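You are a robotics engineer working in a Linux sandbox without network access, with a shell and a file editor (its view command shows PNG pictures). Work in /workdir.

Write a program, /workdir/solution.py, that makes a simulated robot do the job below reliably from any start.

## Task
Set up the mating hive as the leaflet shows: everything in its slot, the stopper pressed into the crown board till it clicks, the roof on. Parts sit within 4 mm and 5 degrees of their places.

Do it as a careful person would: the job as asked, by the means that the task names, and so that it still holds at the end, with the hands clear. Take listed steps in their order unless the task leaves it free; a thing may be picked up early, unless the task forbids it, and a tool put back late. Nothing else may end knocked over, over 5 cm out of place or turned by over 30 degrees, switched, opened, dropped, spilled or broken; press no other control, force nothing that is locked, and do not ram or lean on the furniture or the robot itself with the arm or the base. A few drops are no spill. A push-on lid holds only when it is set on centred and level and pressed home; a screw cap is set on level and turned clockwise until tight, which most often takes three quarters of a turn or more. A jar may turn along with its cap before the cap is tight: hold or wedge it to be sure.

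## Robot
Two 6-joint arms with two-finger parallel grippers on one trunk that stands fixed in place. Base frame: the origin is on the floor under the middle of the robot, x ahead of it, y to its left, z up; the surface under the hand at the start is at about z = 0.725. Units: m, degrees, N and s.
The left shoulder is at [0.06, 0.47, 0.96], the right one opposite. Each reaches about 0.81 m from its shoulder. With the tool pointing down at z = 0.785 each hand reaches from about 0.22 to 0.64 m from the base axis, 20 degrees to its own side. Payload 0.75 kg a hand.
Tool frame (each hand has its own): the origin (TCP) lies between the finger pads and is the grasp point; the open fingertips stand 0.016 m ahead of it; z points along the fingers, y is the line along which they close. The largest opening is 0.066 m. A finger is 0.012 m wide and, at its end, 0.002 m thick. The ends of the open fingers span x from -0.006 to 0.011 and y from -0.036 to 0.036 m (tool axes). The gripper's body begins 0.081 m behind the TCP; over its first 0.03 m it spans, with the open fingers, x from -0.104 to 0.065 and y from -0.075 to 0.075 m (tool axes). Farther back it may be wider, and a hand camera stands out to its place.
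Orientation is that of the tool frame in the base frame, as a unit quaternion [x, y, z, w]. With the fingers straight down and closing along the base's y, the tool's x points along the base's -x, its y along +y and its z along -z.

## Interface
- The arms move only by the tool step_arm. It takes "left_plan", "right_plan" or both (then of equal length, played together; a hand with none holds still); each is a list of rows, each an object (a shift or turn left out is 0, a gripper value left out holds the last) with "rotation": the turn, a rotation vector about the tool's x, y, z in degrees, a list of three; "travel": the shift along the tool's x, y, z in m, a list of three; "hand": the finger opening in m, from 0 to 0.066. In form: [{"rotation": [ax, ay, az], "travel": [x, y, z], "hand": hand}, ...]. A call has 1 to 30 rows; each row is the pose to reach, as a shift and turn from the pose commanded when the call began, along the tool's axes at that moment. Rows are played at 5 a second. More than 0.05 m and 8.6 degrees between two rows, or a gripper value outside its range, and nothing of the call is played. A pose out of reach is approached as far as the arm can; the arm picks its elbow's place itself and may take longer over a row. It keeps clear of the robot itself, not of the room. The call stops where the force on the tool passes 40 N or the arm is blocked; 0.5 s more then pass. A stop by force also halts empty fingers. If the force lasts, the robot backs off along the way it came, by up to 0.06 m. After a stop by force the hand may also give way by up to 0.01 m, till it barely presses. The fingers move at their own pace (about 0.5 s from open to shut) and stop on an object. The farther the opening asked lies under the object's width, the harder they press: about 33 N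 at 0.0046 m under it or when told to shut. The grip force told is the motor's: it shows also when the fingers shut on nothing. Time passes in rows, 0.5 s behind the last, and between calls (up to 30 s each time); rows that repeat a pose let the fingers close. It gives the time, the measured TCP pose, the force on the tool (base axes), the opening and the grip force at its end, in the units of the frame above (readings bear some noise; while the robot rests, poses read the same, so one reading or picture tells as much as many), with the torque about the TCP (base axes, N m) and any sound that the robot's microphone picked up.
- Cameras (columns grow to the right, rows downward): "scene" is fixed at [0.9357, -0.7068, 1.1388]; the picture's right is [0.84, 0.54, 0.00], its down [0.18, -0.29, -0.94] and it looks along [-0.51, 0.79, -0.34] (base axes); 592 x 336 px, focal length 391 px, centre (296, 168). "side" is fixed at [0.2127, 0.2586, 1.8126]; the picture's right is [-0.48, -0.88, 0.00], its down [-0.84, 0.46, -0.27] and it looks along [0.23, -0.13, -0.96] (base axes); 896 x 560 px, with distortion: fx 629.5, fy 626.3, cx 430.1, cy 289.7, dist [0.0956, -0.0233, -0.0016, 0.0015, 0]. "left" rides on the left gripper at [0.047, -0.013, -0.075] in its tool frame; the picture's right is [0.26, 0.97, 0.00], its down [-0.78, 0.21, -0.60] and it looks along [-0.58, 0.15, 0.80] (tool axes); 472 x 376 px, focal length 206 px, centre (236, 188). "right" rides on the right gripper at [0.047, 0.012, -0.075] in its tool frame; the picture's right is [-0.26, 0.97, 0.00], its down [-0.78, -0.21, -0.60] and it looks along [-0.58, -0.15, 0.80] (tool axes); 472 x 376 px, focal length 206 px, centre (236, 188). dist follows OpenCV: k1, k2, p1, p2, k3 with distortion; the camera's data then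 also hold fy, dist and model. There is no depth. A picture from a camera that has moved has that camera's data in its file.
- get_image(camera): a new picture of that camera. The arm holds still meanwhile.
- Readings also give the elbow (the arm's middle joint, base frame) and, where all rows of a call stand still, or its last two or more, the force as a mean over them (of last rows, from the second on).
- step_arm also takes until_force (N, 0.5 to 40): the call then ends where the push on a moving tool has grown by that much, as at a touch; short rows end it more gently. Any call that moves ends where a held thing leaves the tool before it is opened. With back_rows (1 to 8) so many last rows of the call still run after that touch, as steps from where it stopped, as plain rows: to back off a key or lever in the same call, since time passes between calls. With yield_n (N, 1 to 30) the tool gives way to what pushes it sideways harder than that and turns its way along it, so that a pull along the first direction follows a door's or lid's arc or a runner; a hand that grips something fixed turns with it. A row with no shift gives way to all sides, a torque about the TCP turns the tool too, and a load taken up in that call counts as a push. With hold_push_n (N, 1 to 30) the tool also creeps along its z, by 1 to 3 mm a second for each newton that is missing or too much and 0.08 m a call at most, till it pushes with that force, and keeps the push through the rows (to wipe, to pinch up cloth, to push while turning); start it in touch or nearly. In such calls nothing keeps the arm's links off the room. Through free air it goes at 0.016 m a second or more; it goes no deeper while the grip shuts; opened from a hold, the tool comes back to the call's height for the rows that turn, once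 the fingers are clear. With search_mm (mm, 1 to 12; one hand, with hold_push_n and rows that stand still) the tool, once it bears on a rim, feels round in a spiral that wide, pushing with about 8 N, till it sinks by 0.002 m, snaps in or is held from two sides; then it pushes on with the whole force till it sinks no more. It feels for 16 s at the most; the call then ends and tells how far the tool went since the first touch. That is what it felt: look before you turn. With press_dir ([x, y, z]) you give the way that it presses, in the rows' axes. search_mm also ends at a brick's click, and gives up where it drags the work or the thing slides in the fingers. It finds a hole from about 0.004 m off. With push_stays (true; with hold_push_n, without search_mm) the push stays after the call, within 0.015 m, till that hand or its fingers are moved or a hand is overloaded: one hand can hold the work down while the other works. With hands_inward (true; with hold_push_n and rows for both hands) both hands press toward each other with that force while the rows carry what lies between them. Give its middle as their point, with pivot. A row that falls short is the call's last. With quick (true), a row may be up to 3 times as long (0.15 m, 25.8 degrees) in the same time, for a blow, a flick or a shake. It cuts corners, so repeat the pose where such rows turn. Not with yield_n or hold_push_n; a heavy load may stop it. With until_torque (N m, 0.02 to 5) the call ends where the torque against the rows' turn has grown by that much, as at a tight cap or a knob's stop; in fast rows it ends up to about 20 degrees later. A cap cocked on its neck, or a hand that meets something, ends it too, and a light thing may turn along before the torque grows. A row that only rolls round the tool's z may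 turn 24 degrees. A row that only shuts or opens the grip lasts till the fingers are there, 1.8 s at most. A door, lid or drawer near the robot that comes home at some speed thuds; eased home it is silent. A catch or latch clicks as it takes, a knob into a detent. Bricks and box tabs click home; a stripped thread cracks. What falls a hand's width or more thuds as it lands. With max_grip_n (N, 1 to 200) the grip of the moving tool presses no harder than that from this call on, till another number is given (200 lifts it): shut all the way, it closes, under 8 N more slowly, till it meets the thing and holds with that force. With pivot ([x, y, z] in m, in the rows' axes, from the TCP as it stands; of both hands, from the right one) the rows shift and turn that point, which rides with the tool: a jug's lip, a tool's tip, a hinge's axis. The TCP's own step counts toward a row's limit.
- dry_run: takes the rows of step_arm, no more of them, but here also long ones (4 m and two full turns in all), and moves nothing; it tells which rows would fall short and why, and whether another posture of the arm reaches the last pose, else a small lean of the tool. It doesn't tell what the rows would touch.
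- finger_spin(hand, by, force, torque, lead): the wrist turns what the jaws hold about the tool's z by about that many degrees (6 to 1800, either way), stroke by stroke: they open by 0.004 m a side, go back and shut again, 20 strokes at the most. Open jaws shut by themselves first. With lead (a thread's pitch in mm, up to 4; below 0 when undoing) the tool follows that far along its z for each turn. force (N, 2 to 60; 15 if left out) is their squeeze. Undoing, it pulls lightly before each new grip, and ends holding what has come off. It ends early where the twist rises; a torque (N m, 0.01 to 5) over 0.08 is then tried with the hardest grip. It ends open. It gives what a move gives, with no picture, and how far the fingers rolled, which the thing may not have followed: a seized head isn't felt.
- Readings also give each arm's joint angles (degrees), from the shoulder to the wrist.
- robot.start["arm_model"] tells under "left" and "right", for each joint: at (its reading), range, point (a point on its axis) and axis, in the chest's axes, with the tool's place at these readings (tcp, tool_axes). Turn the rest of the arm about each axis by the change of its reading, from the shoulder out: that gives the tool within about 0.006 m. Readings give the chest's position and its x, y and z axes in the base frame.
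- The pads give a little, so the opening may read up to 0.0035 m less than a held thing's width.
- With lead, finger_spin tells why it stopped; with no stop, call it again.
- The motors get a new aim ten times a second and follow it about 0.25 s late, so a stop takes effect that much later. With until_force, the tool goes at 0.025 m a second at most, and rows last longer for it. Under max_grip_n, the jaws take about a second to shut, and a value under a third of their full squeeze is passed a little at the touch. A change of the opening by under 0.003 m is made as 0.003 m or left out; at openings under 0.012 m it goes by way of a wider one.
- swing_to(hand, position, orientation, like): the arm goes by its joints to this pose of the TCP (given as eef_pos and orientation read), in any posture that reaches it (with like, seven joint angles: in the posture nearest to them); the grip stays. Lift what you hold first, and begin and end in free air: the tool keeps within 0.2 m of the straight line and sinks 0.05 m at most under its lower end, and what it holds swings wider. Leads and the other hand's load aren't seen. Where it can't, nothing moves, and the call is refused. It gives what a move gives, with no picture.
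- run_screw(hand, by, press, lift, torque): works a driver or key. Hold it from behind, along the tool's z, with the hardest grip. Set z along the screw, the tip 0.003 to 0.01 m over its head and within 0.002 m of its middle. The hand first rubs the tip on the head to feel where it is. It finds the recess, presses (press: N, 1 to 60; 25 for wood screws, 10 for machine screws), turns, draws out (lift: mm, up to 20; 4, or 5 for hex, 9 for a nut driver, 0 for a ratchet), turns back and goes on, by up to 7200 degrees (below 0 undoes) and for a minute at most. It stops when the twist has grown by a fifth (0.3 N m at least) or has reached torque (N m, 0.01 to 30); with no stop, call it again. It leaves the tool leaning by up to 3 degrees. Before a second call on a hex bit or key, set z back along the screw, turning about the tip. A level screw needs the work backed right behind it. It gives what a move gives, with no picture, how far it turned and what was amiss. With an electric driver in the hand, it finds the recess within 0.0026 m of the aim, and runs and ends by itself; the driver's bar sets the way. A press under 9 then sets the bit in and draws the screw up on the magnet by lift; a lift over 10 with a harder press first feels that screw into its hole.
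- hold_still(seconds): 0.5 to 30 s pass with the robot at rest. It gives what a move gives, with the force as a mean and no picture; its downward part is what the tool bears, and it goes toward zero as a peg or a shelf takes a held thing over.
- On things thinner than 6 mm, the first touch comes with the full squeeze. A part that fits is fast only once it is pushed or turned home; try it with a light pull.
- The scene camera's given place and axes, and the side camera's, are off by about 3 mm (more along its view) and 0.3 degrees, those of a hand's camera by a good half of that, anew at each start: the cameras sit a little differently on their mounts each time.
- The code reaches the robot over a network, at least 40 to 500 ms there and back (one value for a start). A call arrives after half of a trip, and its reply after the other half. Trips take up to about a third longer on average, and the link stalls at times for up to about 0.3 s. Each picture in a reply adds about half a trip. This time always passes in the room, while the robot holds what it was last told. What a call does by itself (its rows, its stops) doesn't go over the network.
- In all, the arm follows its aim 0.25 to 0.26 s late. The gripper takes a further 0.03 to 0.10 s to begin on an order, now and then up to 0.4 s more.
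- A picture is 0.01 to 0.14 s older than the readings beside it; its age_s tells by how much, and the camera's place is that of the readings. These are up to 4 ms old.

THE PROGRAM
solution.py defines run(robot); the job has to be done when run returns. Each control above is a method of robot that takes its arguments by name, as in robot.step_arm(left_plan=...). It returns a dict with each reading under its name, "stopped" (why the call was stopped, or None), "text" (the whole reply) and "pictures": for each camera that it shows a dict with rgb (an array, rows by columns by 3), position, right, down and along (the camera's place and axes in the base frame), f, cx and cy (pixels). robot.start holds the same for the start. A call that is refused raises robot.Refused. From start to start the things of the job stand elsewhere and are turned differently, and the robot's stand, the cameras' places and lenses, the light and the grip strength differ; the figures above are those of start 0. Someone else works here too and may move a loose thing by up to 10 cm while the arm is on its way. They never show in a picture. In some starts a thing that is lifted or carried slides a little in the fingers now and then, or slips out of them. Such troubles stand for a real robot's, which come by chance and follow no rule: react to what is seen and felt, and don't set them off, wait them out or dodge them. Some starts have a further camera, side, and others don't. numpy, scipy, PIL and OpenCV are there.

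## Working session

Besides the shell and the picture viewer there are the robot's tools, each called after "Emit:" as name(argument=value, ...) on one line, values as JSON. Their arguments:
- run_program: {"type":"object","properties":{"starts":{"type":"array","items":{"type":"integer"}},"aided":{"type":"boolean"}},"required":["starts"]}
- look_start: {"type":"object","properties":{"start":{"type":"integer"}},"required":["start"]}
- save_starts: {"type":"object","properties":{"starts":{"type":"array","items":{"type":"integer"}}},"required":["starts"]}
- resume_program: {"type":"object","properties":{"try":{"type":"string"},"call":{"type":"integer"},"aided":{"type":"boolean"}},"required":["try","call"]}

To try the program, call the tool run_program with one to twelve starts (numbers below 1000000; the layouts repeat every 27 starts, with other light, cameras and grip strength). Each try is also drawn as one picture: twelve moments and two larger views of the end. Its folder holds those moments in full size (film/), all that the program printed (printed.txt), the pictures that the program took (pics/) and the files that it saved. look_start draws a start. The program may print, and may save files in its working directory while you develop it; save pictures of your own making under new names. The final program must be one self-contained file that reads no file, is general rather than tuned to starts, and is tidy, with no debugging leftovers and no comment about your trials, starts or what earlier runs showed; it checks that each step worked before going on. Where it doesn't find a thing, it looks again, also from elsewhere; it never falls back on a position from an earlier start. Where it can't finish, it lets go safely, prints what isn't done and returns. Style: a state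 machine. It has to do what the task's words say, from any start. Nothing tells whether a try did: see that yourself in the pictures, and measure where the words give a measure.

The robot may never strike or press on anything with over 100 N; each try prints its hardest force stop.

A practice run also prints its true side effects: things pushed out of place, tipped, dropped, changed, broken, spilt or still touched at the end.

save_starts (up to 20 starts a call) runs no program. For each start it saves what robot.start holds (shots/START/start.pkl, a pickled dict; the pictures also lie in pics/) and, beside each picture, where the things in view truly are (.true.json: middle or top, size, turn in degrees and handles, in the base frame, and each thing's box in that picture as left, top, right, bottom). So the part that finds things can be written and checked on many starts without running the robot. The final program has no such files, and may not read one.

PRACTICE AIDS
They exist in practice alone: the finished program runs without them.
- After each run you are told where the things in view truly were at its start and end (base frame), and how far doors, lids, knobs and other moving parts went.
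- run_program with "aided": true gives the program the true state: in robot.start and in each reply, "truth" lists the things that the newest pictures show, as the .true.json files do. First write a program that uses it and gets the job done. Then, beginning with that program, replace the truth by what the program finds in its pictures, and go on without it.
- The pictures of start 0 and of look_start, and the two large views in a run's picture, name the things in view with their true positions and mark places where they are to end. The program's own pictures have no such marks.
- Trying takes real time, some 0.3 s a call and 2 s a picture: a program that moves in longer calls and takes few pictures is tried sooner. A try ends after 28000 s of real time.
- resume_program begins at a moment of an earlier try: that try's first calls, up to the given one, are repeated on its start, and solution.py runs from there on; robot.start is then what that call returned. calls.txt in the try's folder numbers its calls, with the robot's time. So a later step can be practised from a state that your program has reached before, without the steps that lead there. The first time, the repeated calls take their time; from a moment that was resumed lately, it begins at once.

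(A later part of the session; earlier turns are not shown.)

View /workdir/v/a.png

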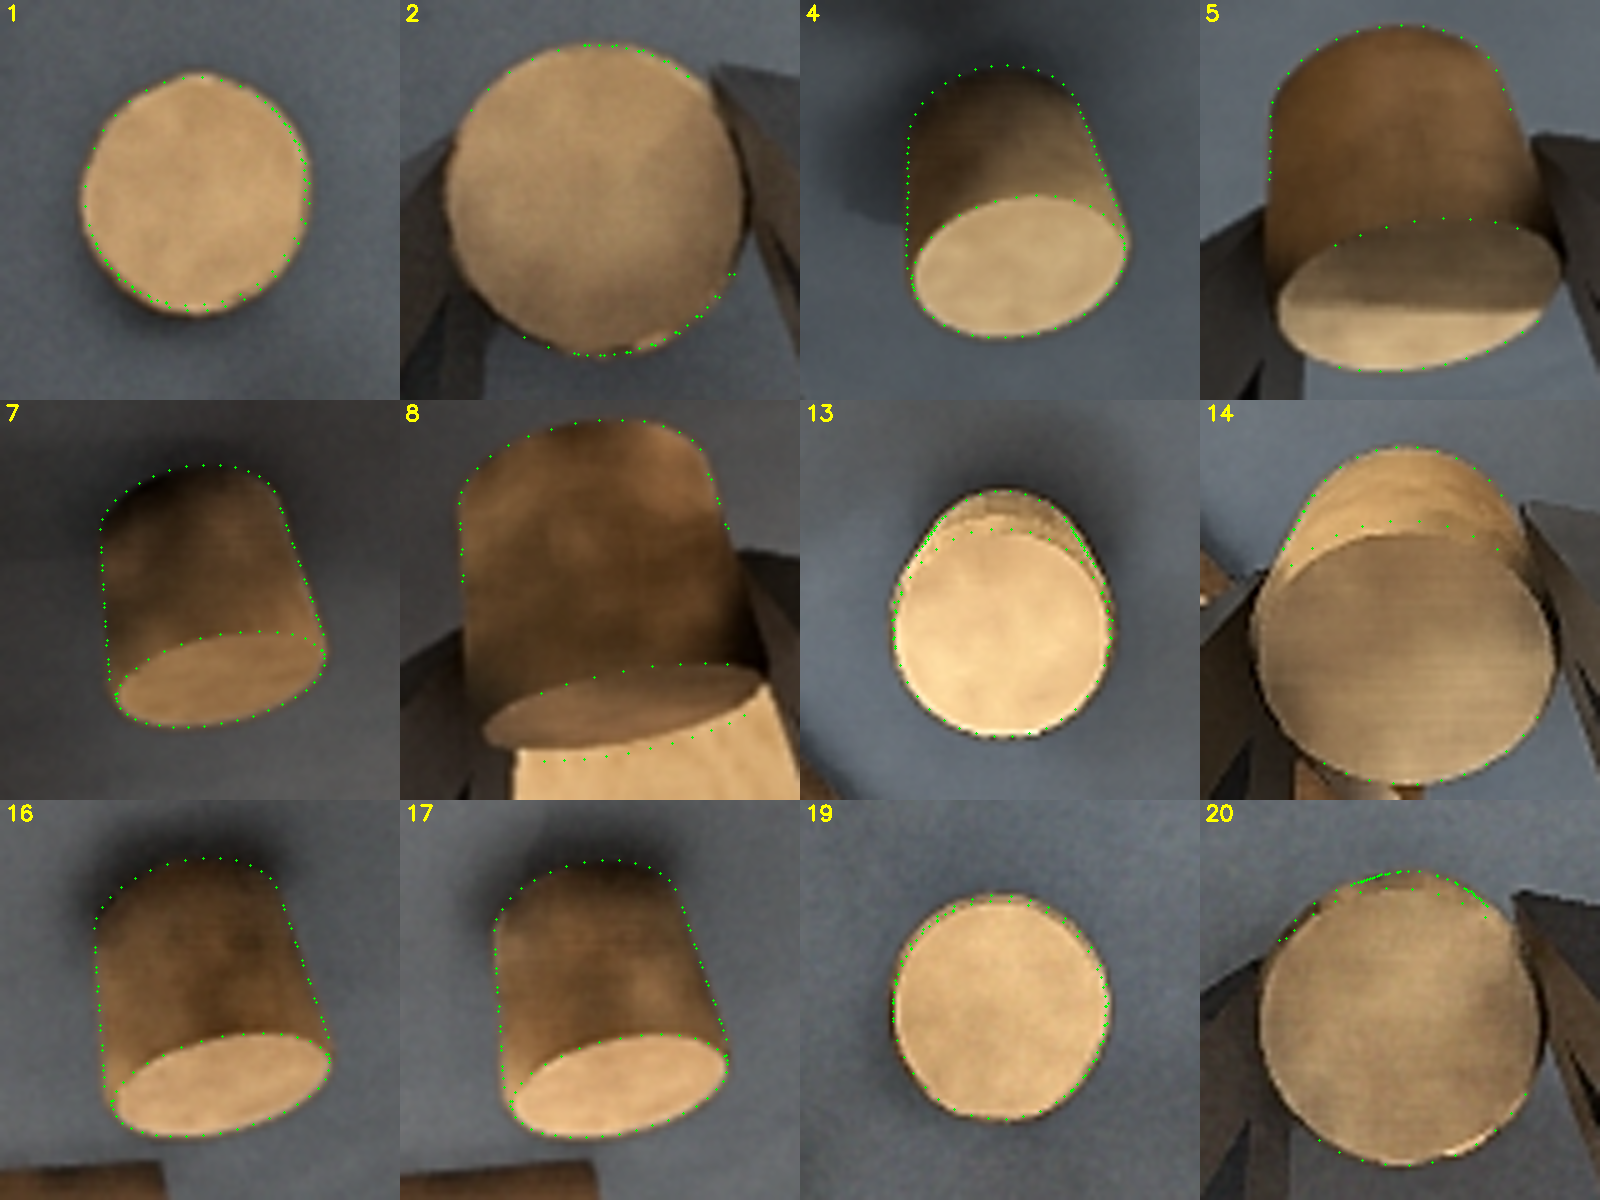

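```bash
cd /workdir/dev; wc -l src/*.py; cat src/a_geometry.py src/b_things.py
```

```text
   256 src/a_geometry.py
   176 src/b_things.py
   321 src/c_vision.py
   190 src/d_search.py
   217 src/e_arm.py
   175 src/f_parts.py
   415 src/g_plan.py
   587 src/h_job.py
  2337 total
"""Sets up the mating hive as its leaflet shows.

The hand cameras find every thing by fitting the edges of its known shape. A Kalman filter
holds the poses of the things together with the errors of the arms' joint readings. A state
machine stands the hive within reach, then picks, seats and checks each part in its turn.
"""
import math
from collections import Counter, namedtuple
from itertools import product

import cv2
import numpy as np
from scipy.sparse.csgraph import dijkstra
from scipy.spatial.transform import Rotation

MM = 0.001
TABLE = 0.725
EYE = np.eye(4)


# ------------------------------------------------------------------ geometry

def unit(v):
    v = np.asarray(v, float)
    return v / (np.linalg.norm(v, axis=-1, keepdims=True) + 1e-12)


def pose(p=(0, 0, 0), R=None):
    T = np.eye(4)
    T[:3, 3] = p
    if R is not None:
        T[:3, :3] = R
    return T


def shift(x=0, y=0, z=0):
    """A translation given in mm."""
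    return pose((x * MM, y * MM, z * MM))


def turn(axis, degrees):
    return pose(R=cv2.Rodrigues(unit(axis) * math.radians(degrees))[0])


def rx(degrees):
    return turn((1, 0, 0), degrees)


def ry(degrees):
    return turn((0, 1, 0), degrees)


def rz(degrees):
    return turn((0, 0, 1), degrees)


def inv(T):
    out = np.zeros_like(T)
    out[..., :3, :3] = np.swapaxes(T[..., :3, :3], -1, -2)
    out[..., :3, 3:] = -out[..., :3, :3] @ T[..., :3, 3:]
    out[..., 3, 3] = 1
    return out


def apply(T, points):
    return np.asarray(points) @ np.swapaxes(T[..., :3, :3], -1, -2) + (T[:3, 3] if T.ndim == 2 else T[..., None, :3, 3])


def step_pose(step):
    """The pose for a step: a shift in m, then a rotation vector in radians."""
    return pose(step[:3], cv2.Rodrigues(np.array(step[3:], float))[0])


def step_poses(steps):
    """step_pose for many steps at once."""
    out = np.tile(EYE, (len(steps), 1, 1))
    out[:, :3, :3], out[:, :3, 3] = Rotation.from_rotvec(steps[:, 3:]).as_matrix(), steps[:, :3]
    return out


def step_between(A, B):
    D = inv(A) @ B
    return np.r_[D[:3, 3], cv2.Rodrigues(D[:3, :3])[0].ravel()]


def angle_between(A, B):
    return math.degrees(np.linalg.norm(step_between(A, B)[3:]))


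def adjoint(T):
    """Carries a small step from the axes of T to those that T is given in."""
    R = T[:3, :3]
    return np.block([[R, np.cross(T[:3, 3], R.T).T], [np.zeros((3, 3)), R]])


def spread(x, y, z, about_x, about_y, about_z):
    """Standard deviations of a pose, from mm and degrees."""
    return np.diag([x * MM, y * MM, z * MM, *np.radians([about_x, about_y, about_z])])


def camera_pose(picture):
    u, _, v = np.linalg.svd(np.array([picture["right"], picture["down"], picture["along"]], float).T)
    return pose(picture["position"], u @ v)


CORNERS = np.array([(x, y, z) for x in (-1, 1) for y in (-1, 1) for z in (-1, 1)], float)


class Boxes:
    """Oriented boxes: a pose and three half sizes each."""

    def __init__(self, poses, halves):
        self.poses, self.halves = np.reshape(poses, (-1, 4, 4)), np.reshape(halves, (-1, 3))

    @classmethod
    def of(cls, spans):
        """From rows (x0, x1, y0, y1, z0, z1) in mm."""
        spans = np.array([s[:6] for s in spans], float).reshape(-1, 3, 2) * MM
        return cls([pose(c) for c in spans.mean(2)], np.ptp(spans, axis=2) / 2)

    def __add__(self, other):
        return Boxes(np.vstack([self.poses, other.poses]), np.vstack([self.halves, other.halves]))

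    def moved(self, T):
        return Boxes(T @ self.poses, self.halves)

    def corners(self):
        return apply(self.poses, CORNERS * self.halves[:, None])

    def gaps(self, poses, others, far=0.04):
        """The least gap to the others, up to far, with these boxes at each of the poses."""
        placed = np.reshape(poses, (-1, 1, 4, 4)) @ self.poses
        out = np.full(len(placed), far)
        back = inv(others.poses)
        radius = np.linalg.norm(self.halves, axis=1)
        for first in range(0, len(placed), 100):
            mine = placed[first:first + 100]
            local = np.abs(apply(back, mine[..., :3, 3].reshape(-1, 3))) - others.halves[:, None]
            near = np.linalg.norm(np.maximum(local, 0), axis=2).reshape(len(back), len(mine), -1) < radius + far
            b, n, a = np.nonzero(near)
            np.minimum.at(out, n + first, separation(back[b] @ mine[n, a], others.halves[b], self.halves[a]))
        return out

    def hide(self, origins, targets):
        """Whether a box lies between each origin and its target."""
        back = inv(self.poses)
        a, b = apply(back, origins), apply(back, targets)
        d = np.where(np.abs(b - a) < 1e-9, 1e-9, b - a)
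        one, two = (-self.halves[:, None] - a) / d, (self.halves[:, None] - a) / d
        enter, leave = np.minimum(one, two).max(2), np.maximum(one, two).min(2)
        return ((enter < leave) & (leave > 0) & (enter < 0.98)).any(0)


def separation(T, a, b):
    """Separating axis gaps between boxes a at the origin and boxes b at the poses T."""
    R, t = T[:, :3, :3], T[:, :3, 3]
    A = np.abs(R)
    best = np.maximum((np.abs(t) - a - (A * b[:, None]).sum(2)).max(1),
                      (np.abs((R * t[:, :, None]).sum(1)) - b - (A * a[:, :, None]).sum(1)).max(1))
    for i in range(3):
        j, k = (i + 1) % 3, (i + 2) % 3
        apart = np.abs(t[:, k, None] * R[:, j] - t[:, j, None] * R[:, k])
        reach = (a[:, j, None] * A[:, k] + a[:, k, None] * A[:, j]
                 + np.roll(b, -1, 1) * np.roll(A[:, i], -2, 1) + np.roll(b, -2, 1) * np.roll(A[:, i], -1, 1))
        length = np.sqrt(np.maximum(1 - R[:, i] ** 2, 1e-9))
        best = np.maximum(best, np.where(length > 0.05, (apart - reach) / length, -1).max(1))
    return best


# ------------------------------------------------------------------ the robot's build

UPPER_ARM = np.array([0.06, 0, 0.3])
FOREARM, WRIST_TO_TOOL = 0.3, 0.1997
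JOINT_AXES = np.eye(3)[[2, 1, 1, 2, 1, 2]]
JOINT_OFFSETS = np.array([(0, 0, 0), (0, 0, 0), UPPER_ARM, (0, 0, FOREARM), (0, 0, 0), (0, 0, 0)])
JOINT_LOW = np.array([-120, -85, 20, -125, 8, -174])
JOINT_HIGH = np.array([120, 71.5, 160, 125, 125, 174])
LEEWAY_SCALE = np.array([1, 3, 1, 1, 1.5, 1.5])
DOWN = ry(180)

# Cross sections of a finger in mm: tool z, x from and to, inner and outer face.
FINGER = np.array([(16, -1, 8, 0, 2.5), (-5, -8, 13, 0.5, 9), (-30, -19, 20, 2, 17),
                   (-45, -25, 26, 3, 26), (-55, -25, 26, 3.5, 27), (-81, -22, 18, 4, 26)])
PALM = Boxes.of([(-29, 29, -77, 77, -112, -74), (0, 66, -29, 29, -112, -69),
                 (-105, 0, -33, 33, -150, -77), (-45, 45, -40, 40, -200, -112)])
FOREARM_BOX = Boxes.of([(-40, 40, -45, 45, -40, 320)])
UPPER_ARM_BOX = Boxes.of([(-40, 80, -55, 55, 0, 330)])
TRUNK = Boxes.of([(-150, 176, -650, 650, 700, 842), (-30, 150, -560, -380, 842, 890), (-30, 150, 380, 560, 842, 890)])
TABLE_TOP = Boxes.of([(0, 1500, -1000, 1000, 600, TABLE / MM)])


def links(shoulder, q):
    """The frames of the six joints and of the tool, for one set of joint angles (degrees) or many."""
    q = np.radians(q)
    frames, T = [], pose(shoulder)
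    for k, (offset, axis) in enumerate(zip(JOINT_OFFSETS, JOINT_AXES)):
        a, b = (0, 1) if axis[2] else (2, 0)
        joint = np.zeros((*q.shape[:-1], 4, 4)) + pose(offset)
        joint[..., a, a] = joint[..., b, b] = np.cos(q[..., k])
        joint[..., b, a], joint[..., a, b] = np.sin(q[..., k]), -np.sin(q[..., k])
        T = T @ joint
        frames.append(T)
    return np.stack(frames + [T @ pose((0, 0, WRIST_TO_TOOL))], -3)


def jacobian(shoulder, q):
    """The step of the tool for a radian at each joint."""
    frames = inv(links(shoulder, q)[-1]) @ links(shoulder, q)[:-1]
    axes = (frames[:, :3, :3] @ JOINT_AXES[:, :, None])[:, :, 0]
    return np.c_[np.cross(frames[:, :3, 3], axes), axes].T


def joints_for(shoulder, T):
    """Joint angles with the elbow up and the wrist bent down, for one tool pose or many."""
    R = T[..., :3, :3]
    w = T[..., :3, 3] - R[..., 2] * WRIST_TO_TOOL - shoulder
    upper, far = np.linalg.norm(UPPER_ARM), np.linalg.norm(w, axis=-1)
    lean = np.arctan2(np.hypot(w[..., 0], w[..., 1]), w[..., 2])
    waist = np.arctan2(w[..., 1], w[..., 0])
    split = (upper ** 2 - FOREARM ** 2) / far
    lift = lean - np.arccos(np.clip((far + split) / (2 * upper), -1, 1)) - math.atan2(UPPER_ARM[0], UPPER_ARM[2])
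    pitch = lean + np.arccos(np.clip((far - split) / (2 * FOREARM), -1, 1))
    c, s, cp, sp = (f(a)[..., None] for a in (waist, pitch) for f in (np.cos, np.sin))
    ahead, y = c * R[..., 0, :] + s * R[..., 1, :], c * R[..., 1, :] - s * R[..., 0, :]
    x, z = cp * ahead - sp * R[..., 2, :], sp * ahead + cp * R[..., 2, :]
    return np.degrees(np.stack([waist, lift, pitch - lift, np.arctan2(y[..., 2], x[..., 2]),
                                np.arccos(np.clip(z[..., 2], -1, 1)), np.arctan2(z[..., 1], -z[..., 0])], -1))


def leeway(shoulder, T):
    """Roughly the degrees left to the nearest joint limit; below zero where the pose is out of reach."""
    q = joints_for(shoulder, T)
    far = np.linalg.norm(T[..., :3, 3] - T[..., :3, 2] * WRIST_TO_TOOL - shoulder, axis=-1)
    beyond = np.maximum(far - np.linalg.norm(UPPER_ARM) - FOREARM, 0) / MM
    return (np.minimum(q - JOINT_LOW, JOINT_HIGH - q) * LEEWAY_SCALE).min(-1) - beyond


def finger_section(z):
    return [np.interp(-z, -FINGER[:, 0], FINGER[:, k]) for k in range(1, 5)]


def gripper(opening):
    """The boxes of a gripper in its tool frame."""
    cuts, spans = (16, 12, 7, 1, -6, -17, -32, -81), []
    for ahead, behind in zip(cuts, cuts[1:]):
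        x0, x1, _, outer = finger_section(max(behind + 1, -55))
        inner = finger_section(ahead)[2]
        spans += [(x0, x1, s * (opening / 2 / MM + inner), s * (opening / 2 / MM + outer), behind, ahead) for s in (1, -1)]
    return Boxes.of(spans) + PALM


def finger_hulls(opening):
    """Convex pieces of both fingers in the tool frame, eight corners each."""
    rings = np.array([[[(x, s * (opening / 2 / MM + y), z) for x in (x0, x1) for y in (y0, y1)]
                       for z, x0, x1, y0, y1 in FINGER] for s in (1, -1)]) * MM
    return np.concatenate([rings[:, :-1], rings[:, 1:]], 2).reshape(-1, 8, 3)


# ------------------------------------------------------------------ the things

# Brightness, redness and blueness (see features) of each material beyond those of the table,
# on faces that look up and on faces that look sideways.
COLOURS = {
    "table": ((0, 0, 0), (0, 0, 0)),
    "yellow": ((0.58, 0.12, -0.7), (0.3, 0.28, -1.05)),
    "pine": ((0.37, 0.19, -0.35), (0.25, 0.28, -0.5)),
    "ply": ((0.47, 0.28, -0.48), (0.1, 0.38, -0.6)),
    "beech": ((0.33, 0.3, -0.44), (0, 0.36, -0.55)),
    "walnut": ((0, 0.29, -0.37), (-0.2, 0.39, -0.57)),
    "cream": ((0.55, 0.11, -0.25), (0.28, 0.23, -0.42)),
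    "comb": ((0.45, 0.36, -0.85), (0.02, 0.45, -0.87)),
    "cork": ((0.44, 0.28, -0.47), (0.05, 0.34, -0.53)),
    "white": ((0.63, 0.04, -0.03), (0.36, 0.08, -0.14)),
    "paper": ((0.65, 0.04, -0.04), (0.6, 0.04, -0.04)),
    "fondant": ((0.35, 0.07, -0.24), (0.35, 0.07, -0.24)),
    "green": ((0.15, -0.45, -0.22), (-0.18, -0.35, -0.3)),
    "red": ((0.25, 1.16, -0.56), (0.05, 1.23, -0.63)),
    "teal": ((0.06, -0.43, 0.18), (-0.21, -0.36, 0.11)),
    "dark": ((-0.32, 0.13, -0.17), (-0.36, 0.16, -0.24)),
    "hole": ((-0.09, 0.09, -0.11), (-0.09, 0.09, -0.11)),
}
TABLE_LOOK = np.array([2.72, -0.04, 0.03])
LOOKS = TABLE_LOOK + np.array(list(COLOURS.values()))
GLARING = TABLE_LOOK[0] + 0.22
MATERIAL = {name: i for i, name in enumerate(COLOURS)}
HUE_DOUBT = np.array([{"table": 0.5, "dark": 0.9, "hole": 0.8}.get(name, 0.15) for name in COLOURS])


def outermost(points):
    """The few points that span most of the convex hull."""
    ways = np.vstack([CORNERS * weights for weights in ((1, 1, 1), (4, 1, 1), (1, 4, 1), (1, 1, 4))])
    return points[np.unique((points @ ways.T).argmax(0))]


class Shape:
    """A solid of boxes (x0, x1, y0, y1, z0, z1, material) and upright cones
    (r0, r1, z0, z1, material), given in mm, with points along its edges."""
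    STEP = 2.5 * MM

    def __init__(self, boxes, cones=(), solid=None):
        spans = np.array([b[:6] for b in boxes], float).reshape(-1, 3, 2) * MM
        self.lo, self.hi = spans.min(2), spans.max(2)
        self.material = np.array([MATERIAL[b[6]] for b in boxes], int)
        self.cones = [(*np.array(c[:4]) * MM, MATERIAL[c[4]]) for c in cones]
        self.solid = Boxes.of(solid or boxes)
        points, ways = (np.vstack(x) for x in zip(*self.edges()))
        first = np.sort(np.unique(points.round(4), axis=0, return_index=True)[1])
        self.points, self.ways = points[first], ways[first]
        self.low, self.high = self.points.min(0), self.points.max(0)
        self.middle = (self.low + self.high) / 2
        self.materials = {*self.material, *(c[4] for c in self.cones)} - {MATERIAL["dark"], MATERIAL["hole"]}
        self.hull = outermost(self.points if cones and not boxes else self.solid.corners().reshape(-1, 3))

    def edges(self):
        axes = np.eye(3)
        for lo, hi in zip(self.lo, self.hi):
            for a in range(3):
                n = int((hi[a] - lo[a]) / self.STEP + 0.5)
                u, v = axes[(a + 1) % 3], axes[(a + 2) % 3]
                for corner in (0 * u, u, v, u + v):
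                    p = lo + (hi - lo) * (corner + np.outer((np.arange(n) + 0.5) / max(n, 1), axes[a]))
                    around = np.sort([self.filling(p + 2e-5 * w) for w in (u + v, u - v, v - u, -u - v)], 0)
                    count = (around > 0).sum(0)
                    keep = (count % 2 == 1) | ((count == 2) & (around[2] != around[3]))
                    yield p[keep], np.tile(axes[a], (keep.sum(), 1))
        out = np.array([rz(a)[:3, 0] for a in range(0, 360, 5)])
        for r0, r1, z0, z1, _ in self.cones:
            foot, top = r0 * out + z0 * axes[2], r1 * out + z1 * axes[2]
            for rim in (foot, top):
                yield rim[::2], np.cross(axes[2], out[::2])
            for z in np.arange(z0 + self.STEP, z1, self.STEP):
                yield foot + (top - foot) * (z - z0) / (z1 - z0), unit(top - foot)

    def skin(self, count=300):
        """Points spread evenly over the outside, with their normals and materials."""
        spots, size = np.outer(np.arange(count), (0.8567, 0.7339, 0.6287, 0.5386)) % 1, self.high - self.low
        side = np.searchsorted(np.cumsum(np.tile(1 / size, 2)), spots[:, 3] * 2 * (1 / size).sum())
        found = []
        for spot, way in zip(self.low + size * spots[:, :3], np.vstack([np.eye(3), -np.eye(3)])[side]):
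            _, (far,), (stuff,), (normal,) = self.cast(spot + way, -way[None])
            if far < 2 and stuff in self.materials:
                found.append((spot + way * (1 - far), normal, stuff))
        return map(np.array, zip(*found))

    def filling(self, p):
        inside = np.all((p[:, None] > self.lo) & (p[:, None] < self.hi), 2)
        return (inside * self.material).max(1, initial=0)

    def cast(self, o, d):
        """Which of the unit rays d from o hit, and distance, material and normal for these."""
        r = 1 / np.where(np.abs(d) < 1e-9, 1e-9, d)
        a, b = (self.low - MM - o) * r, (self.high + MM - o) * r
        near = np.flatnonzero(np.maximum(np.minimum(a, b).max(1), 0) < np.maximum(a, b).min(1))
        d, r = d[near], r[near].astype(np.float32)
        far, material, normal = np.full(len(d), np.inf), np.zeros(len(d), int), np.zeros((len(d), 3))
        if len(self.lo) and len(d):
            lo, hi = (self.lo - o).astype(np.float32), (self.hi - o).astype(np.float32)
            ends = [(lo[:, k] * r[:, k, None], hi[:, k] * r[:, k, None]) for k in range(3)]
            enter = [np.minimum(*e) for e in ends]
            first = np.maximum(np.maximum(enter[0], enter[1]), enter[2])
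            last = np.minimum(np.minimum(np.maximum(*ends[0]), np.maximum(*ends[1])), np.maximum(*ends[2]))
            first = np.where((first < last) & (first > 0), first, np.inf)
            box, rows = first.argmin(1), np.arange(len(d))
            axis = np.argmax([e[rows, box] for e in enter], 0)
            far[:], material[:] = first[rows, box], self.material[box]
            normal[rows, axis] = -np.sign(d[rows, axis])
        for r0, r1, z0, z1, stuff in self.cones if len(d) else ():
            slope = (r1 - r0) / (z1 - z0)
            radius = r0 + slope * (o[2] - z0)
            A = d[:, 0] ** 2 + d[:, 1] ** 2 - (slope * d[:, 2]) ** 2
            B = d[:, :2] @ o[:2] - radius * slope * d[:, 2]
            root = B * B - A * (o[:2] @ o[:2] - radius ** 2)
            wall = (-B - np.sqrt(np.maximum(root, 0))) / np.where(np.abs(A) < 1e-9, 1e-9, A)
            p = o + d * wall[:, None]
            hits = [(wall, (root > 0) & (p[:, 2] > z0) & (p[:, 2] < z1), unit(p * [1, 1, 0]))]
            for rim, z, sign in ((r0, z0, -1), (r1, z1, 1)):
                cap = (z - o[2]) * r[:, 2]
                inside = np.linalg.norm(o[:2] + d[:, :2] * cap[:, None], axis=1) < rim
                hits.append((cap, inside, np.tile([0, 0, sign], (len(d), 1))))
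            for distance, hit, n in hits:
                hit = hit & (distance > 0) & (distance < far)
                far[hit], material[hit], normal[hit] = distance[hit], stuff, n[hit]
        return near, far, material, normal


def both(box, axis):
    """A box and its mirror image along the axis."""
    return [box, tuple(-v if i // 2 == axis else v for i, v in enumerate(box))]


FRAME_SLOTS = (-85, -50, -15, 20)
RACK_SLOTS = (-84, -40, 4, 48)
RACK_END_SLOT = 90
PORCH = -40


def hive_shape():
    walls = both((-119, 119, 60, 66, 0, 118, "yellow"), 1) + both((113, 119, -60, 60, 0, 118, "yellow"), 0)
    liner = both((105, 113, -60, 60, 0, 112, "pine"), 0) + [(-105, 105, -52, 52, 0, 12, "pine")]
    for box in ((-105, 43, 52, 60, 0, 102), (49, 105, 52, 60, 0, 112), (49, 54, 47, 52, 0, 100)):
        liner += both((*box, "pine"), 1)
    ends = [-105] + [x + side for x in FRAME_SLOTS for side in (-10, 10)] + [43]
    for x0, x1 in zip(ends[::2], ends[1::2]):
        liner += both((x0, x1, 52, 60, 102, 112, "pine"), 1)
    porch = (both((26, 32, -71.4, -66, 12, 44, "pine"), 0) + both((19, 32, -75.3, -71.4, 12, 44, "pine"), 0)
             + [(-36, 36, -88, -66, 4, 12, "pine"), (-16, 16, -66.1, -66, 14, 25.5, "dark")])
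    return Shape(walls + liner + [(x0 + PORCH, x1 + PORCH, *rest) for x0, x1, *rest in porch])


def rack_shape():
    rails = [(x + side * 10.2, x + side * 15.4) for x in RACK_SLOTS for side in (1, -1)]
    rails += [(RACK_END_SLOT + side * 3, RACK_END_SLOT + side * 8.6) for side in (1, -1)]
    return Shape([(-107, 107, -60, 60, 0, 12, "walnut")] + [(*x, -57, 57, 12, 26, "walnut") for x in rails])


def slide_shape():
    body = [(-25, 25, 0, 3.4, 0, 56, "red"), (-8, 8, -18, 0, 39, 56, "red")]
    return Shape(body + [(k * 4.5 - 1, k * 4.5 + 1, -0.05, 3.45, 3.5, 16, "dark") for k in range(-3, 4)], solid=body)


HIVE, RACK, SLIDE = hive_shape(), rack_shape(), slide_shape()
EXCLUDER = Shape([(-2, 2, -59, 59, 0, 98, "green")])
FEEDER = Shape(both((21.5, 24.5, -51, 51, 0, 97, "white"), 0) + both((-21.5, 21.5, 48, 51, 0, 97, "white"), 1)
               + [(-21.5, 21.5, -4, 4, 62, 97, "white"), (-21.5, 21.5, -48, 48, 3, 62, "fondant"),
                  (-21.5, 21.5, -48, 48, 0, 3, "white")])
FRAME = Shape([(-9, 9, -59, 59, 79, 88, "cream"), (-8.9, 8.9, -41, 41, 6, 79, "comb"), (-9, 9, -41, 41, 0, 6, "cream")]
              + both((-9, 9, 41, 47, 0, 79, "cream"), 1), solid=[(-9, 9, -59, 59, 79, 88), (-9, 9, -47, 47, 0, 79)])
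CROWN = Shape([(-112, 112, -59, 59, 0, 6, "ply")] + both((40, 95, -8.6, 8.6, 6, 23, "beech"), 0), [(12, 12, 6, 6.05, "hole")])
STOPPER = Shape([], [(11.5, 13.3, 0, 22, "cork")], solid=[(-12, 12, -12, 12, 0, 22)])
ROOF = Shape([(-126.3, 126.3, -73.3, 73.3, 0, 45.6, "teal"), (-44.5, 44.5, -9.7, 9.7, 45.6, 65.2, "beech")])
HOLDER = Shape([(-32.5, 32.5, -40, 40, 0, 11.5, "beech")] + both((2.7, 8.4, -37, 37, 11.5, 32, "beech"), 0))
LEAFLET = Shape([(-210, 210, 0, 3, 0, 297, "paper")])
```

```bash
cd /workdir/dev; cat src/h_job.py | head -420
```

```text
# ------------------------------------------------------------------ the job

# Tool poses for looking the table over with the left hand: x, y, z, turn and tilt.
SURVEY = [(0.44, 0.2, 1.06, -20, 0), (0.32, 0.17, 1.06, -65, 0), (0.29, 0.27, 1.07, 15, 0),
          (0.36, 0.42, 1.06, -80, 0), (0.54, 0.42, 1.05, -100, 12)]
SECOND_SURVEY = [(0.36, 0.08, 1.0, -120, 0), (0.58, 0.2, 1.04, -45, -15), (0.5, 0.48, 1.0, 20, 0), (0.3, 0.5, 1.0, 60, 0)]
PATIENCE = 50


class Job:
    """The state machine. Each state is a method that returns the next state."""

    def __init__(self, robot):
        self.robot, self.belief, self.rng = robot, Belief(), np.random.default_rng(0)
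        self.arms = [Arm(side, robot, self.belief, self.call) for side in ("left", "right")]
        self.hive, self.parts = make_hive(), make_parts()
        self.slide, excluder, feeder, *frames, self.crown, self.stopper, self.roof = self.parts
        self.rack = Thing("frame holder", RACK, HALF_TURN)
        for part, x in zip((*frames, excluder), (*RACK_SLOTS, RACK_END_SLOT)):
            part.parent, part.T = self.rack, shift(x, 0, 12)
        self.large = [self.hive, self.roof, Thing("leaflet", LEAFLET, rests=(rx(-28),)), self.rack, self.crown, feeder]
        self.small = [Thing("slide holder", HOLDER, (EYE, rz(90))), self.slide, self.stopper]
        self.things = [*self.large, *self.small, excluder, *frames]
        for thing in self.things:
            self.belief.reset(thing, thing.doubt())
        self.planner = Planner(self.arms, self.hive, self.things, self.rng)
        self.part = self.arm = self.plan = self.drag = self.passing = self.goal = self.eyes = self.fit = None
        self.stations, self.jams, self.refusals = 0, 0, Counter()

    def run(self):
        state, steps = self.survey, Counter()
        while state:
            steps[self.part] += 1
            patient = steps[self.part] < PATIENCE
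            try:
                state = state() if patient else self.finish()
            except (Trouble, self.robot.Refused) as trouble:
                print("Trouble:", trouble)
                state = self.recover if patient else None

    def call(self, name, **arguments):
        reply = getattr(self.robot, name)(**arguments)
        if name != "get_image":
            for arm in self.arms:
                arm.sense(reply)
            if self.part is self.stopper and any(sound in reply["text"] for sound in ("snap", "click")):
                self.stopper.placed = True
        return reply

    # -------------------------------------------------------------- seeing

    def known(self):
        return [t for t in self.things if t.known]

    def family(self, thing):
        return [t for t in self.things if t.rides_on(thing)]

    def forget(self, things):
        for thing in things:
            for member in self.family(thing):
                member.known = False

    def photo(self, arm):
        return arm.picture(self.planner.other(arm))

    def match(self, pictures, things):
        """Refines the belief by the pictures. Returns those things that don't show where they should."""
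        before, results = self.belief.save(), []
        for size, penalty in ((0, 0), (3, 2.5)):
            for thing in things:
                self.belief.loosen(thing, thing.doubt(size))
            for arm in self.arms:
                self.belief.loosen(arm, np.eye(6) * math.radians(0.1 * size))
            fit = Fit(self.belief, pictures, things, self.known(), tries=2)
            results.append((fit.merit - penalty, fit, self.belief.save()))
            self.belief.restore(before)
        _, self.fit, after = max(results, key=lambda result: result[0])
        lost = [t for t in things if self.fit.due[t] > 12 and self.fit.share[t] < t.least_share()]
        rest = [t for t in things if t not in lost]
        if not lost:
            self.belief.restore(after)
            self.fit.keep()
            return []
        lost = [t for t in lost if self.fit.due[t] > 60 or any(p.shows(p.project(t.centre()), 15) for p in pictures)]
        return lost + (self.match(pictures, rest) if rest else [])

    def observe(self, arms, things):
        """Looks at the things with the arms' cameras; they have to be about where they are thought to be."""
        lost = self.match([self.photo(arm) for arm in arms], things)
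        self.forget(lost)
        if lost:
            raise Trouble("not where it was: " + ", ".join(t.name for t in lost))

    def glance(self, arm):
        """Takes a picture, and checks by it whatever stands on the table."""
        picture, things = self.photo(arm), [t for t in self.known() if t.parent in (None, self.rack)]
        if things:
            self.forget(self.match([picture], things))
        return picture

    def spot(self, thing, pictures, guessing=False):
        """Searches the pictures for a thing, together with what rides on it. Guessing, it keeps a likely place if it finds none."""
        family = self.family(thing)
        others = [t for t in self.known() if t not in family]
        hull = outermost(np.vstack([apply(inv(thing.world) @ t.world, t.shape.hull) for t in family]))
        if thing.tumbles and len(pictures) > 1:
            hunt = Rummage(pictures, thing.shape, others, self.planner.ground, self.rng)
            guesses = hunt.best(thing.rests, count=3) + hunt.best(thing.rests, True, 2) + (hunt.fallen(thing.world) if thing.seen else [])
        else:
            hunt = Hunt(pictures, hull, set().union(*(t.shape.materials for t in family)), others, self.rng)
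            guesses = hunt.best(thing.rests[:1])
        guesses += [thing.world] * thing.seen
        if len(pictures) == 1:
            guesses = [T for T in guesses if np.linalg.norm((T - pictures[0].camera.world)[:2, 3]) < 0.33]
        before, results = self.belief.save(), []
        for guess, T in product(guesses, thing.turns if thing.tumbles or thing not in self.parts else [EYE]):
            thing.parent, thing.T = None, guess @ T
            self.belief.reset(thing, thing.doubt(6 if len(pictures) == 1 else 4))
            views = sorted(pictures, key=lambda p: -p.shows(p.project(apply(thing.T, hull))).mean()
                           / np.linalg.norm(p.camera.world[:3, 3] - thing.centre()))[:3]
            fit = Fit(self.belief, views, family, others + family, tries=1, reach=12)
            due = sum(fit.due.values())
            least_due, least_share = 60 if len(pictures) == 1 else 25, max(0.55 - 0.05 * len(pictures), 0.33)
            share, fill = sum(fit.share[t] * fit.due[t] for t in family) / (due + 1), hunt.fill(thing.T)
            self.note(thing, pictures, fit, due, share, fill)
            if due > least_due and share > least_share and fill > (0.7 if len(pictures) == 1 else 0.55):
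                results.append((fit.merit, fit, self.belief.save()))
            self.belief.restore(before)
        if results:
            _, self.fit, after = max(results, key=lambda result: result[0])
            self.belief.restore(after)
            self.fit.keep()
            for member in family:
                member.known = member.seen = True
                if member.parent is self.rack and self.fit.due[member] > 60 and self.fit.share[member] < SEEN:
                    member.parent, member.T, member.known = None, member.world, False
        elif guesses and guessing and not thing.known:
            likeliest = guesses[hunt.score(np.array(guesses)).argmax()]
            if hunt.fill(likeliest) > 0.45:
                thing.parent, thing.T, thing.seen = None, likeliest, True
        return bool(results)

    def note(self, *a):
        pass

    def look_round(self, views):
        """Looks from each view with each empty hand, and finds what is not known yet."""
        pictures = []
        for arm in self.arms:
            if arm.load:
                continue
            arm.open()
            for x, y, z, turned, tilt in views:
                if self.go(arm, pose((x, y * arm.mirror, z)) @ rz(turned * arm.mirror) @ ry(tilt) @ DOWN, must=False):
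                    pictures.append(self.glance(arm))
                    for thing in self.large:
                        if not thing.known:
                            self.spot(thing, pictures[-1:])
            self.park(arm)
        for thing in sorted(self.things, key=lambda t: t.tumbles):
            if is_sought(thing) or thing is self.hive and not self.stations:
                self.spot(thing, pictures, guessing=True)

    def look_for(self, thing):
        """Looks from several sides at the place where a thing was last."""
        focus, pictures = thing.centre(), []
        below = cast(self.known(), focus + Z, unit(CORNERS * (0.035, 0.035, 0.4) - Z))[0].min()
        focus[2] = np.clip(focus[2] + 1.02 - below, TABLE + 0.04, max(focus[2], TABLE + 0.04))
        for _ in range(5):
            arm, tool = self.planner.fresh_view(focus, pictures)
            if arm is None:
                return
            arm.open()
            self.make_way(arm, [tool])
            if self.go(arm, tool, must=False):
                pictures.append(self.glance(arm))
                for lost in sorted(self.things, key=lambda t: t.tumbles) if len(pictures) > 1 else ():
                    if is_sought(lost) and lost.seen and self.is_near(lost, thing):
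                        self.spot(lost, pictures)
                if thing.known:
                    return
                thing.tumbles |= len(pictures) > 1 and thing in self.parts and self.planner.ground is not FIELD

    def look_closer(self):
        for thing in self.things:
            if is_sought(thing) and thing.seen:
                self.look_for(thing)

    # -------------------------------------------------------------- moving

    def go(self, arm, T, must=True):
        """Takes the tool to a pose through free air."""
        other, goal = self.planner.other(arm), joints_for(arm.shoulder, T)
        chain = self.planner.route(arm, goal) if leeway(arm.shoulder, T) > -2 else None
        if chain is None and leeway(arm.shoulder, T) > -2 and np.abs(other.q - other.home).max() > 8 and not other.load:
            self.park(other)
            chain = self.planner.route(arm, goal)
        if chain is None and must:
            raise Trouble(f"no free way for the {arm.name} arm")
        if chain is not None:
            arm.travel(chain)
        return chain is not None

    def slip_to(self, arm, T):
        """Takes the tool to a nearby pose along a straight line, if that is free."""
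        poses = arm.T @ step_poses(np.linspace(0, 1, 10)[:, None] * step_between(arm.T, T))
        gaps = arm.hand().gaps(poses, self.planner.room(arm) + self.planner.other(arm).boxes(), 0.008)
        free = arm.miss(T) < 0.12 and angle_between(arm.T, T) < 20 and gaps.min() >= max(gaps[-1] - MM, 2 * MM)
        if free:
            arm.glide(T, pace=0.016)
        return free

    def park(self, arm):
        chain = self.planner.route(arm, arm.home) if np.abs(arm.q - arm.home).max() > 8 else None
        if chain:
            arm.travel(chain)

    def make_way(self, arm, tools):
        """Parks the other arm if it stands near any of the poses that this tool will take."""
        other = self.planner.other(arm)
        busy = [arm.boxes(q) for q in joints_for(arm.shoulder, np.array(tools))]
        if other.boxes().gaps(EYE, sum(busy[1:], busy[0]), 0.07)[0] < 0.06:
            self.park(other)

    def rise(self, arm):
        """Lifts the tool till it is well clear of everything: straight up, or as nearly so as the arm reaches."""
        inward, ways = unit((arm.shoulder - arm.T[:3, 3]) * (1, 1, 0)), []
        for slope in (0, 0.15, 0.3, 0.6):
            poses = np.array([pose((Z + slope * inward) * h * MM) @ arm.T for h in range(0, 150, 10)])
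            ways.append(poses[np.cumprod(leeway(arm.shoulder, poses) > min(2, leeway(arm.shoulder, arm.T) - 1)) > 0])
        poses = max(ways, key=lambda way: min(len(way), 9))
        gaps = arm.hand().gaps(poses, self.planner.room(arm), 0.033)
        k = (gaps == 0.033).argmax() if gaps.max() == 0.033 else (gaps + np.arange(len(gaps)) * 0.002).argmax()
        if k > 2:
            arm.glide(poses[2], pace=0.006)
        if k:
            arm.glide(poses[k])

    def lower(self, arm, T, points, within=1.2 * MM):
        """Moves the tool to a pose by short steps. False if something holds it up."""
        start, step = arm.T, step_between(arm.T, T)
        count = int(np.linalg.norm(step[:3]) / 0.022) + 1
        for k in range(count):
            goal, bias = start @ step_pose(step * (k + 1) / count), arm.bias.copy()
            for _ in range(3):
                arm.glide(goal, pace=0.008)
                short = (arm.T - goal)[:3, 3] @ unit((start - T)[:3, 3])
                if arm.miss(goal, points) < (within if k == count - 1 else max(within, 2 * MM)) and short < 2 * MM:
                    break
            if short > 2.4 * MM:
                arm.bias = bias
                return False
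        return True

    # -------------------------------------------------------------- taking and letting go

    def close_in(self, arm, thing, grip):
        """Brings the fingers, by sight, to their place at a thing."""
        def tool(back=0):
            return thing.world @ grip.T @ shift(z=-back)

        giver = thing.parent if isinstance(thing.parent, Arm) else None
        eyes, near = [arm, giver] if giver else [arm], [t for t in (thing, thing.parent) if t in self.things]
        if not giver:
            self.make_way(arm, [tool(), tool(120), shift(z=RISE) @ tool()])
        arm.open()
        for back in (120, 85):
            if gripper(WIDE).gaps(tool(back), self.planner.room(), 0.03)[0] > 0.02 and self.go(arm, tool(back), must=False):
                self.observe(eyes, near if giver else [t for t in self.known() if t in near or self.is_near(t, thing)])
                break
        arm.grip(grip.opening)
        if not self.slip_to(arm, tool(BACK_OFF)) and not self.go(arm, tool(BACK_OFF), must=False):
            self.go(arm, tool(2 * BACK_OFF))
        for _ in range(3):
            self.observe(eyes, near)
            off = arm.miss(tool(BACK_OFF))
            arm.settle(tool(BACK_OFF), 1.5 * MM)
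            if off < 4 * MM:
                break
        if not self.lower(arm, tool(), FINGERTIPS):
            arm.glide(tool(BACK_OFF))
            raise Trouble(f"the fingers met something on their way to the {thing.name}")

    def take(self, arm, thing, grip):
        """Grips a thing; the other hand lets it go if it held it."""
        giver = thing.parent if isinstance(thing.parent, Arm) else None
        self.close_in(arm, thing, grip)
        arm.grip(0)
        if not max(0.3 * grip.width, grip.width - 0.012) < arm.width < grip.width + 0.006:
            arm.grip(grip.opening)
            arm.glide(arm.T @ shift(z=-BACK_OFF))
            self.forget([thing])
            raise Trouble(f"the {thing.name} is not between the fingers")
        if giver:
            giver.load = None
            giver.grip(WIDE)
            giver.glide(giver.T @ shift(z=-2 * BACK_OFF))
        thing.parent, thing.T, thing.tumbles = arm, inv(grip.T), thing is not self.hive
        arm.hold(thing, grip)
        self.belief.reset(thing, thing.at_pads(spread(1.5, 0.4, 1.5, 0.8, 2.5, 0.6) if grip.final else spread(2, 1, 2, 5, 5, 5)))

    @staticmethod
    def is_near(one, two):
        return np.linalg.norm(one.centre() - two.centre()) < 0.22

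    def let_go(self, arm, parent):
        """Opens a little, backs out and rises. The thing then rides on the parent, or on the table."""
        thing = arm.load
        arm.mass = 0
        arm.glide(arm.T, learn=0)
        thing.parent, thing.T = parent, inv(parent.world if parent else EYE) @ thing.world
        if parent is None:
            thing.T = laid_down(thing)
        arm.load = None
        arm.grip(min(arm.width + (RELEASE if parent else 3 * RELEASE), WIDE))
        self.belief.reset(thing, thing.doubt(1.5))
        arm.glide(arm.T @ shift(z=-BACK_OFF), pace=0.008)
        self.rise(arm)

    def put_down(self, arm):
        """Stands the held part on a free spot of the table."""
        spot = self.planner.aside(arm, arm.load, arm.width)
        if spot is None:
            raise Trouble(f"no place to lay the {arm.load.name}")
        tool = spot @ inv(arm.load.T)
        self.go(arm, shift(z=40) @ tool)
        arm.settle(shift(z=8) @ tool, 2 * MM)
        arm.glide(shift(z=-2) @ tool, pace=0.004, learn=0)
        self.let_go(arm, None)

    # -------------------------------------------------------------- the states

    def survey(self):
        for views in (SURVEY, SECOND_SURVEY):
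            if not all(t.known for t in (self.things if self.planner.ground is FIELD else (self.hive, *self.parts))):
                vague = [] if self.slide.known else [self.slide]
                self.look_round(views)
                self.forget(vague)
                self.look_closer()
        missing = [t.name for t in (self.hive, *self.parts) if not t.known]
        if missing:
            raise Trouble("not found: " + ", ".join(missing))
        self.planner.searching = False
        if self.planner.ground is FIELD:
            corners = np.vstack([apply(t.world, t.shape.hull)[:, :2] for t in self.known()])
            self.planner.ground = np.array([corners.min(0), corners.max(0)])
        return self.choose

    def choose(self):
        """Plans for the next part, and has the hive moved first where that helps."""
        left = [p for p in self.parts if not p.placed]
        if not left:
            return self.finish
        self.part = left[0]
        self.plan = self.planner.plan(self.part)
        if not self.stations or self.plan.cost > 11 and self.stations < 8:
            self.stations += 1
            self.drag = self.planner.station(left)
            if self.drag:
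                return self.station
        if isinstance(self.part.parent, Arm):
            return self.decide
        if np.isinf(self.plan.cost):
            self.forget([self.part])
            self.refusals[self.part] += 1
            if self.part is self.slide and self.refusals[self.part] == 4:
                print("The entrance slide has to wait till there is room")
                self.parts.insert(self.parts.index(self.crown) - 1, self.parts.pop(0))
            raise Trouble(f"no way to take the {self.part.name}")
        return self.push if self.plan.push else self.pick

    def station(self):
        """Slides the hive by a wall to where the arms reach its slots."""
        (_, arm, grip, way), hive = self.drag, self.hive
        print("Sliding the hive within reach")
        self.make_way(arm, way[::4] @ grip.T)
        self.take(arm, hive, grip)
        for stretch in np.array_split(way, math.ceil(len(way) / 12)):
            arm.follow(joints_for(arm.shoulder, stretch @ grip.T))
            self.belief.loosen(hive, hive.doubt(2))
            self.observe([arm], [hive])
        self.let_go(arm, None)
        self.inspect(arm, [hive])
        return self.choose

    def inspect(self, arm, things):
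        """Looks at things from a good viewpoint."""
        arm.open()
        view = self.planner.viewpoint(arm, [(t.shape, t.world) for t in things], things[0].centre(),
                                      self.planner.room() + self.planner.other(arm).boxes())
        if view is not None:
            self.go(arm, view, must=False)
        self.observe([arm], things)

    def push(self):
        """Pushes the part along the table with the shut fingers; then it has to be found again."""
        arm, part, push = self.plan.arm, self.part, self.plan.push
        print("Pushing the", part.name, "to where it is easier to take")
        self.planner.shunned[push.heading] += 1
        self.planner.shunned[part] = max(self.planner.shunned[part], 0) + 1
        self.close_in(arm, part, Grip(inv(part.world) @ push.ready, 0, 0, 0, False))
        first, last = (T @ inv(push.ready) @ arm.T for T in (push.first, push.last))
        part.T, part.known, part.tumbles = last @ inv(first) @ part.T, False, True
        for T in (first, last):
            arm.glide(T, pace=0.005, learn=0, push=push.weight)
        arm.glide(shift(z=15) @ arm.T @ shift(z=-BACK_OFF), learn=0)
        return self.recover

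    def pick(self):
        print("Taking the", self.part.name)
        self.planner.tried.append(self.part.world @ self.plan.grip.T)
        self.planner.shunned[self.part] -= 2
        self.jams = 0
        self.take(self.plan.arm, self.part, self.plan.grip)
        self.rise(self.plan.arm)
        return self.decide

    def decide(self):
```

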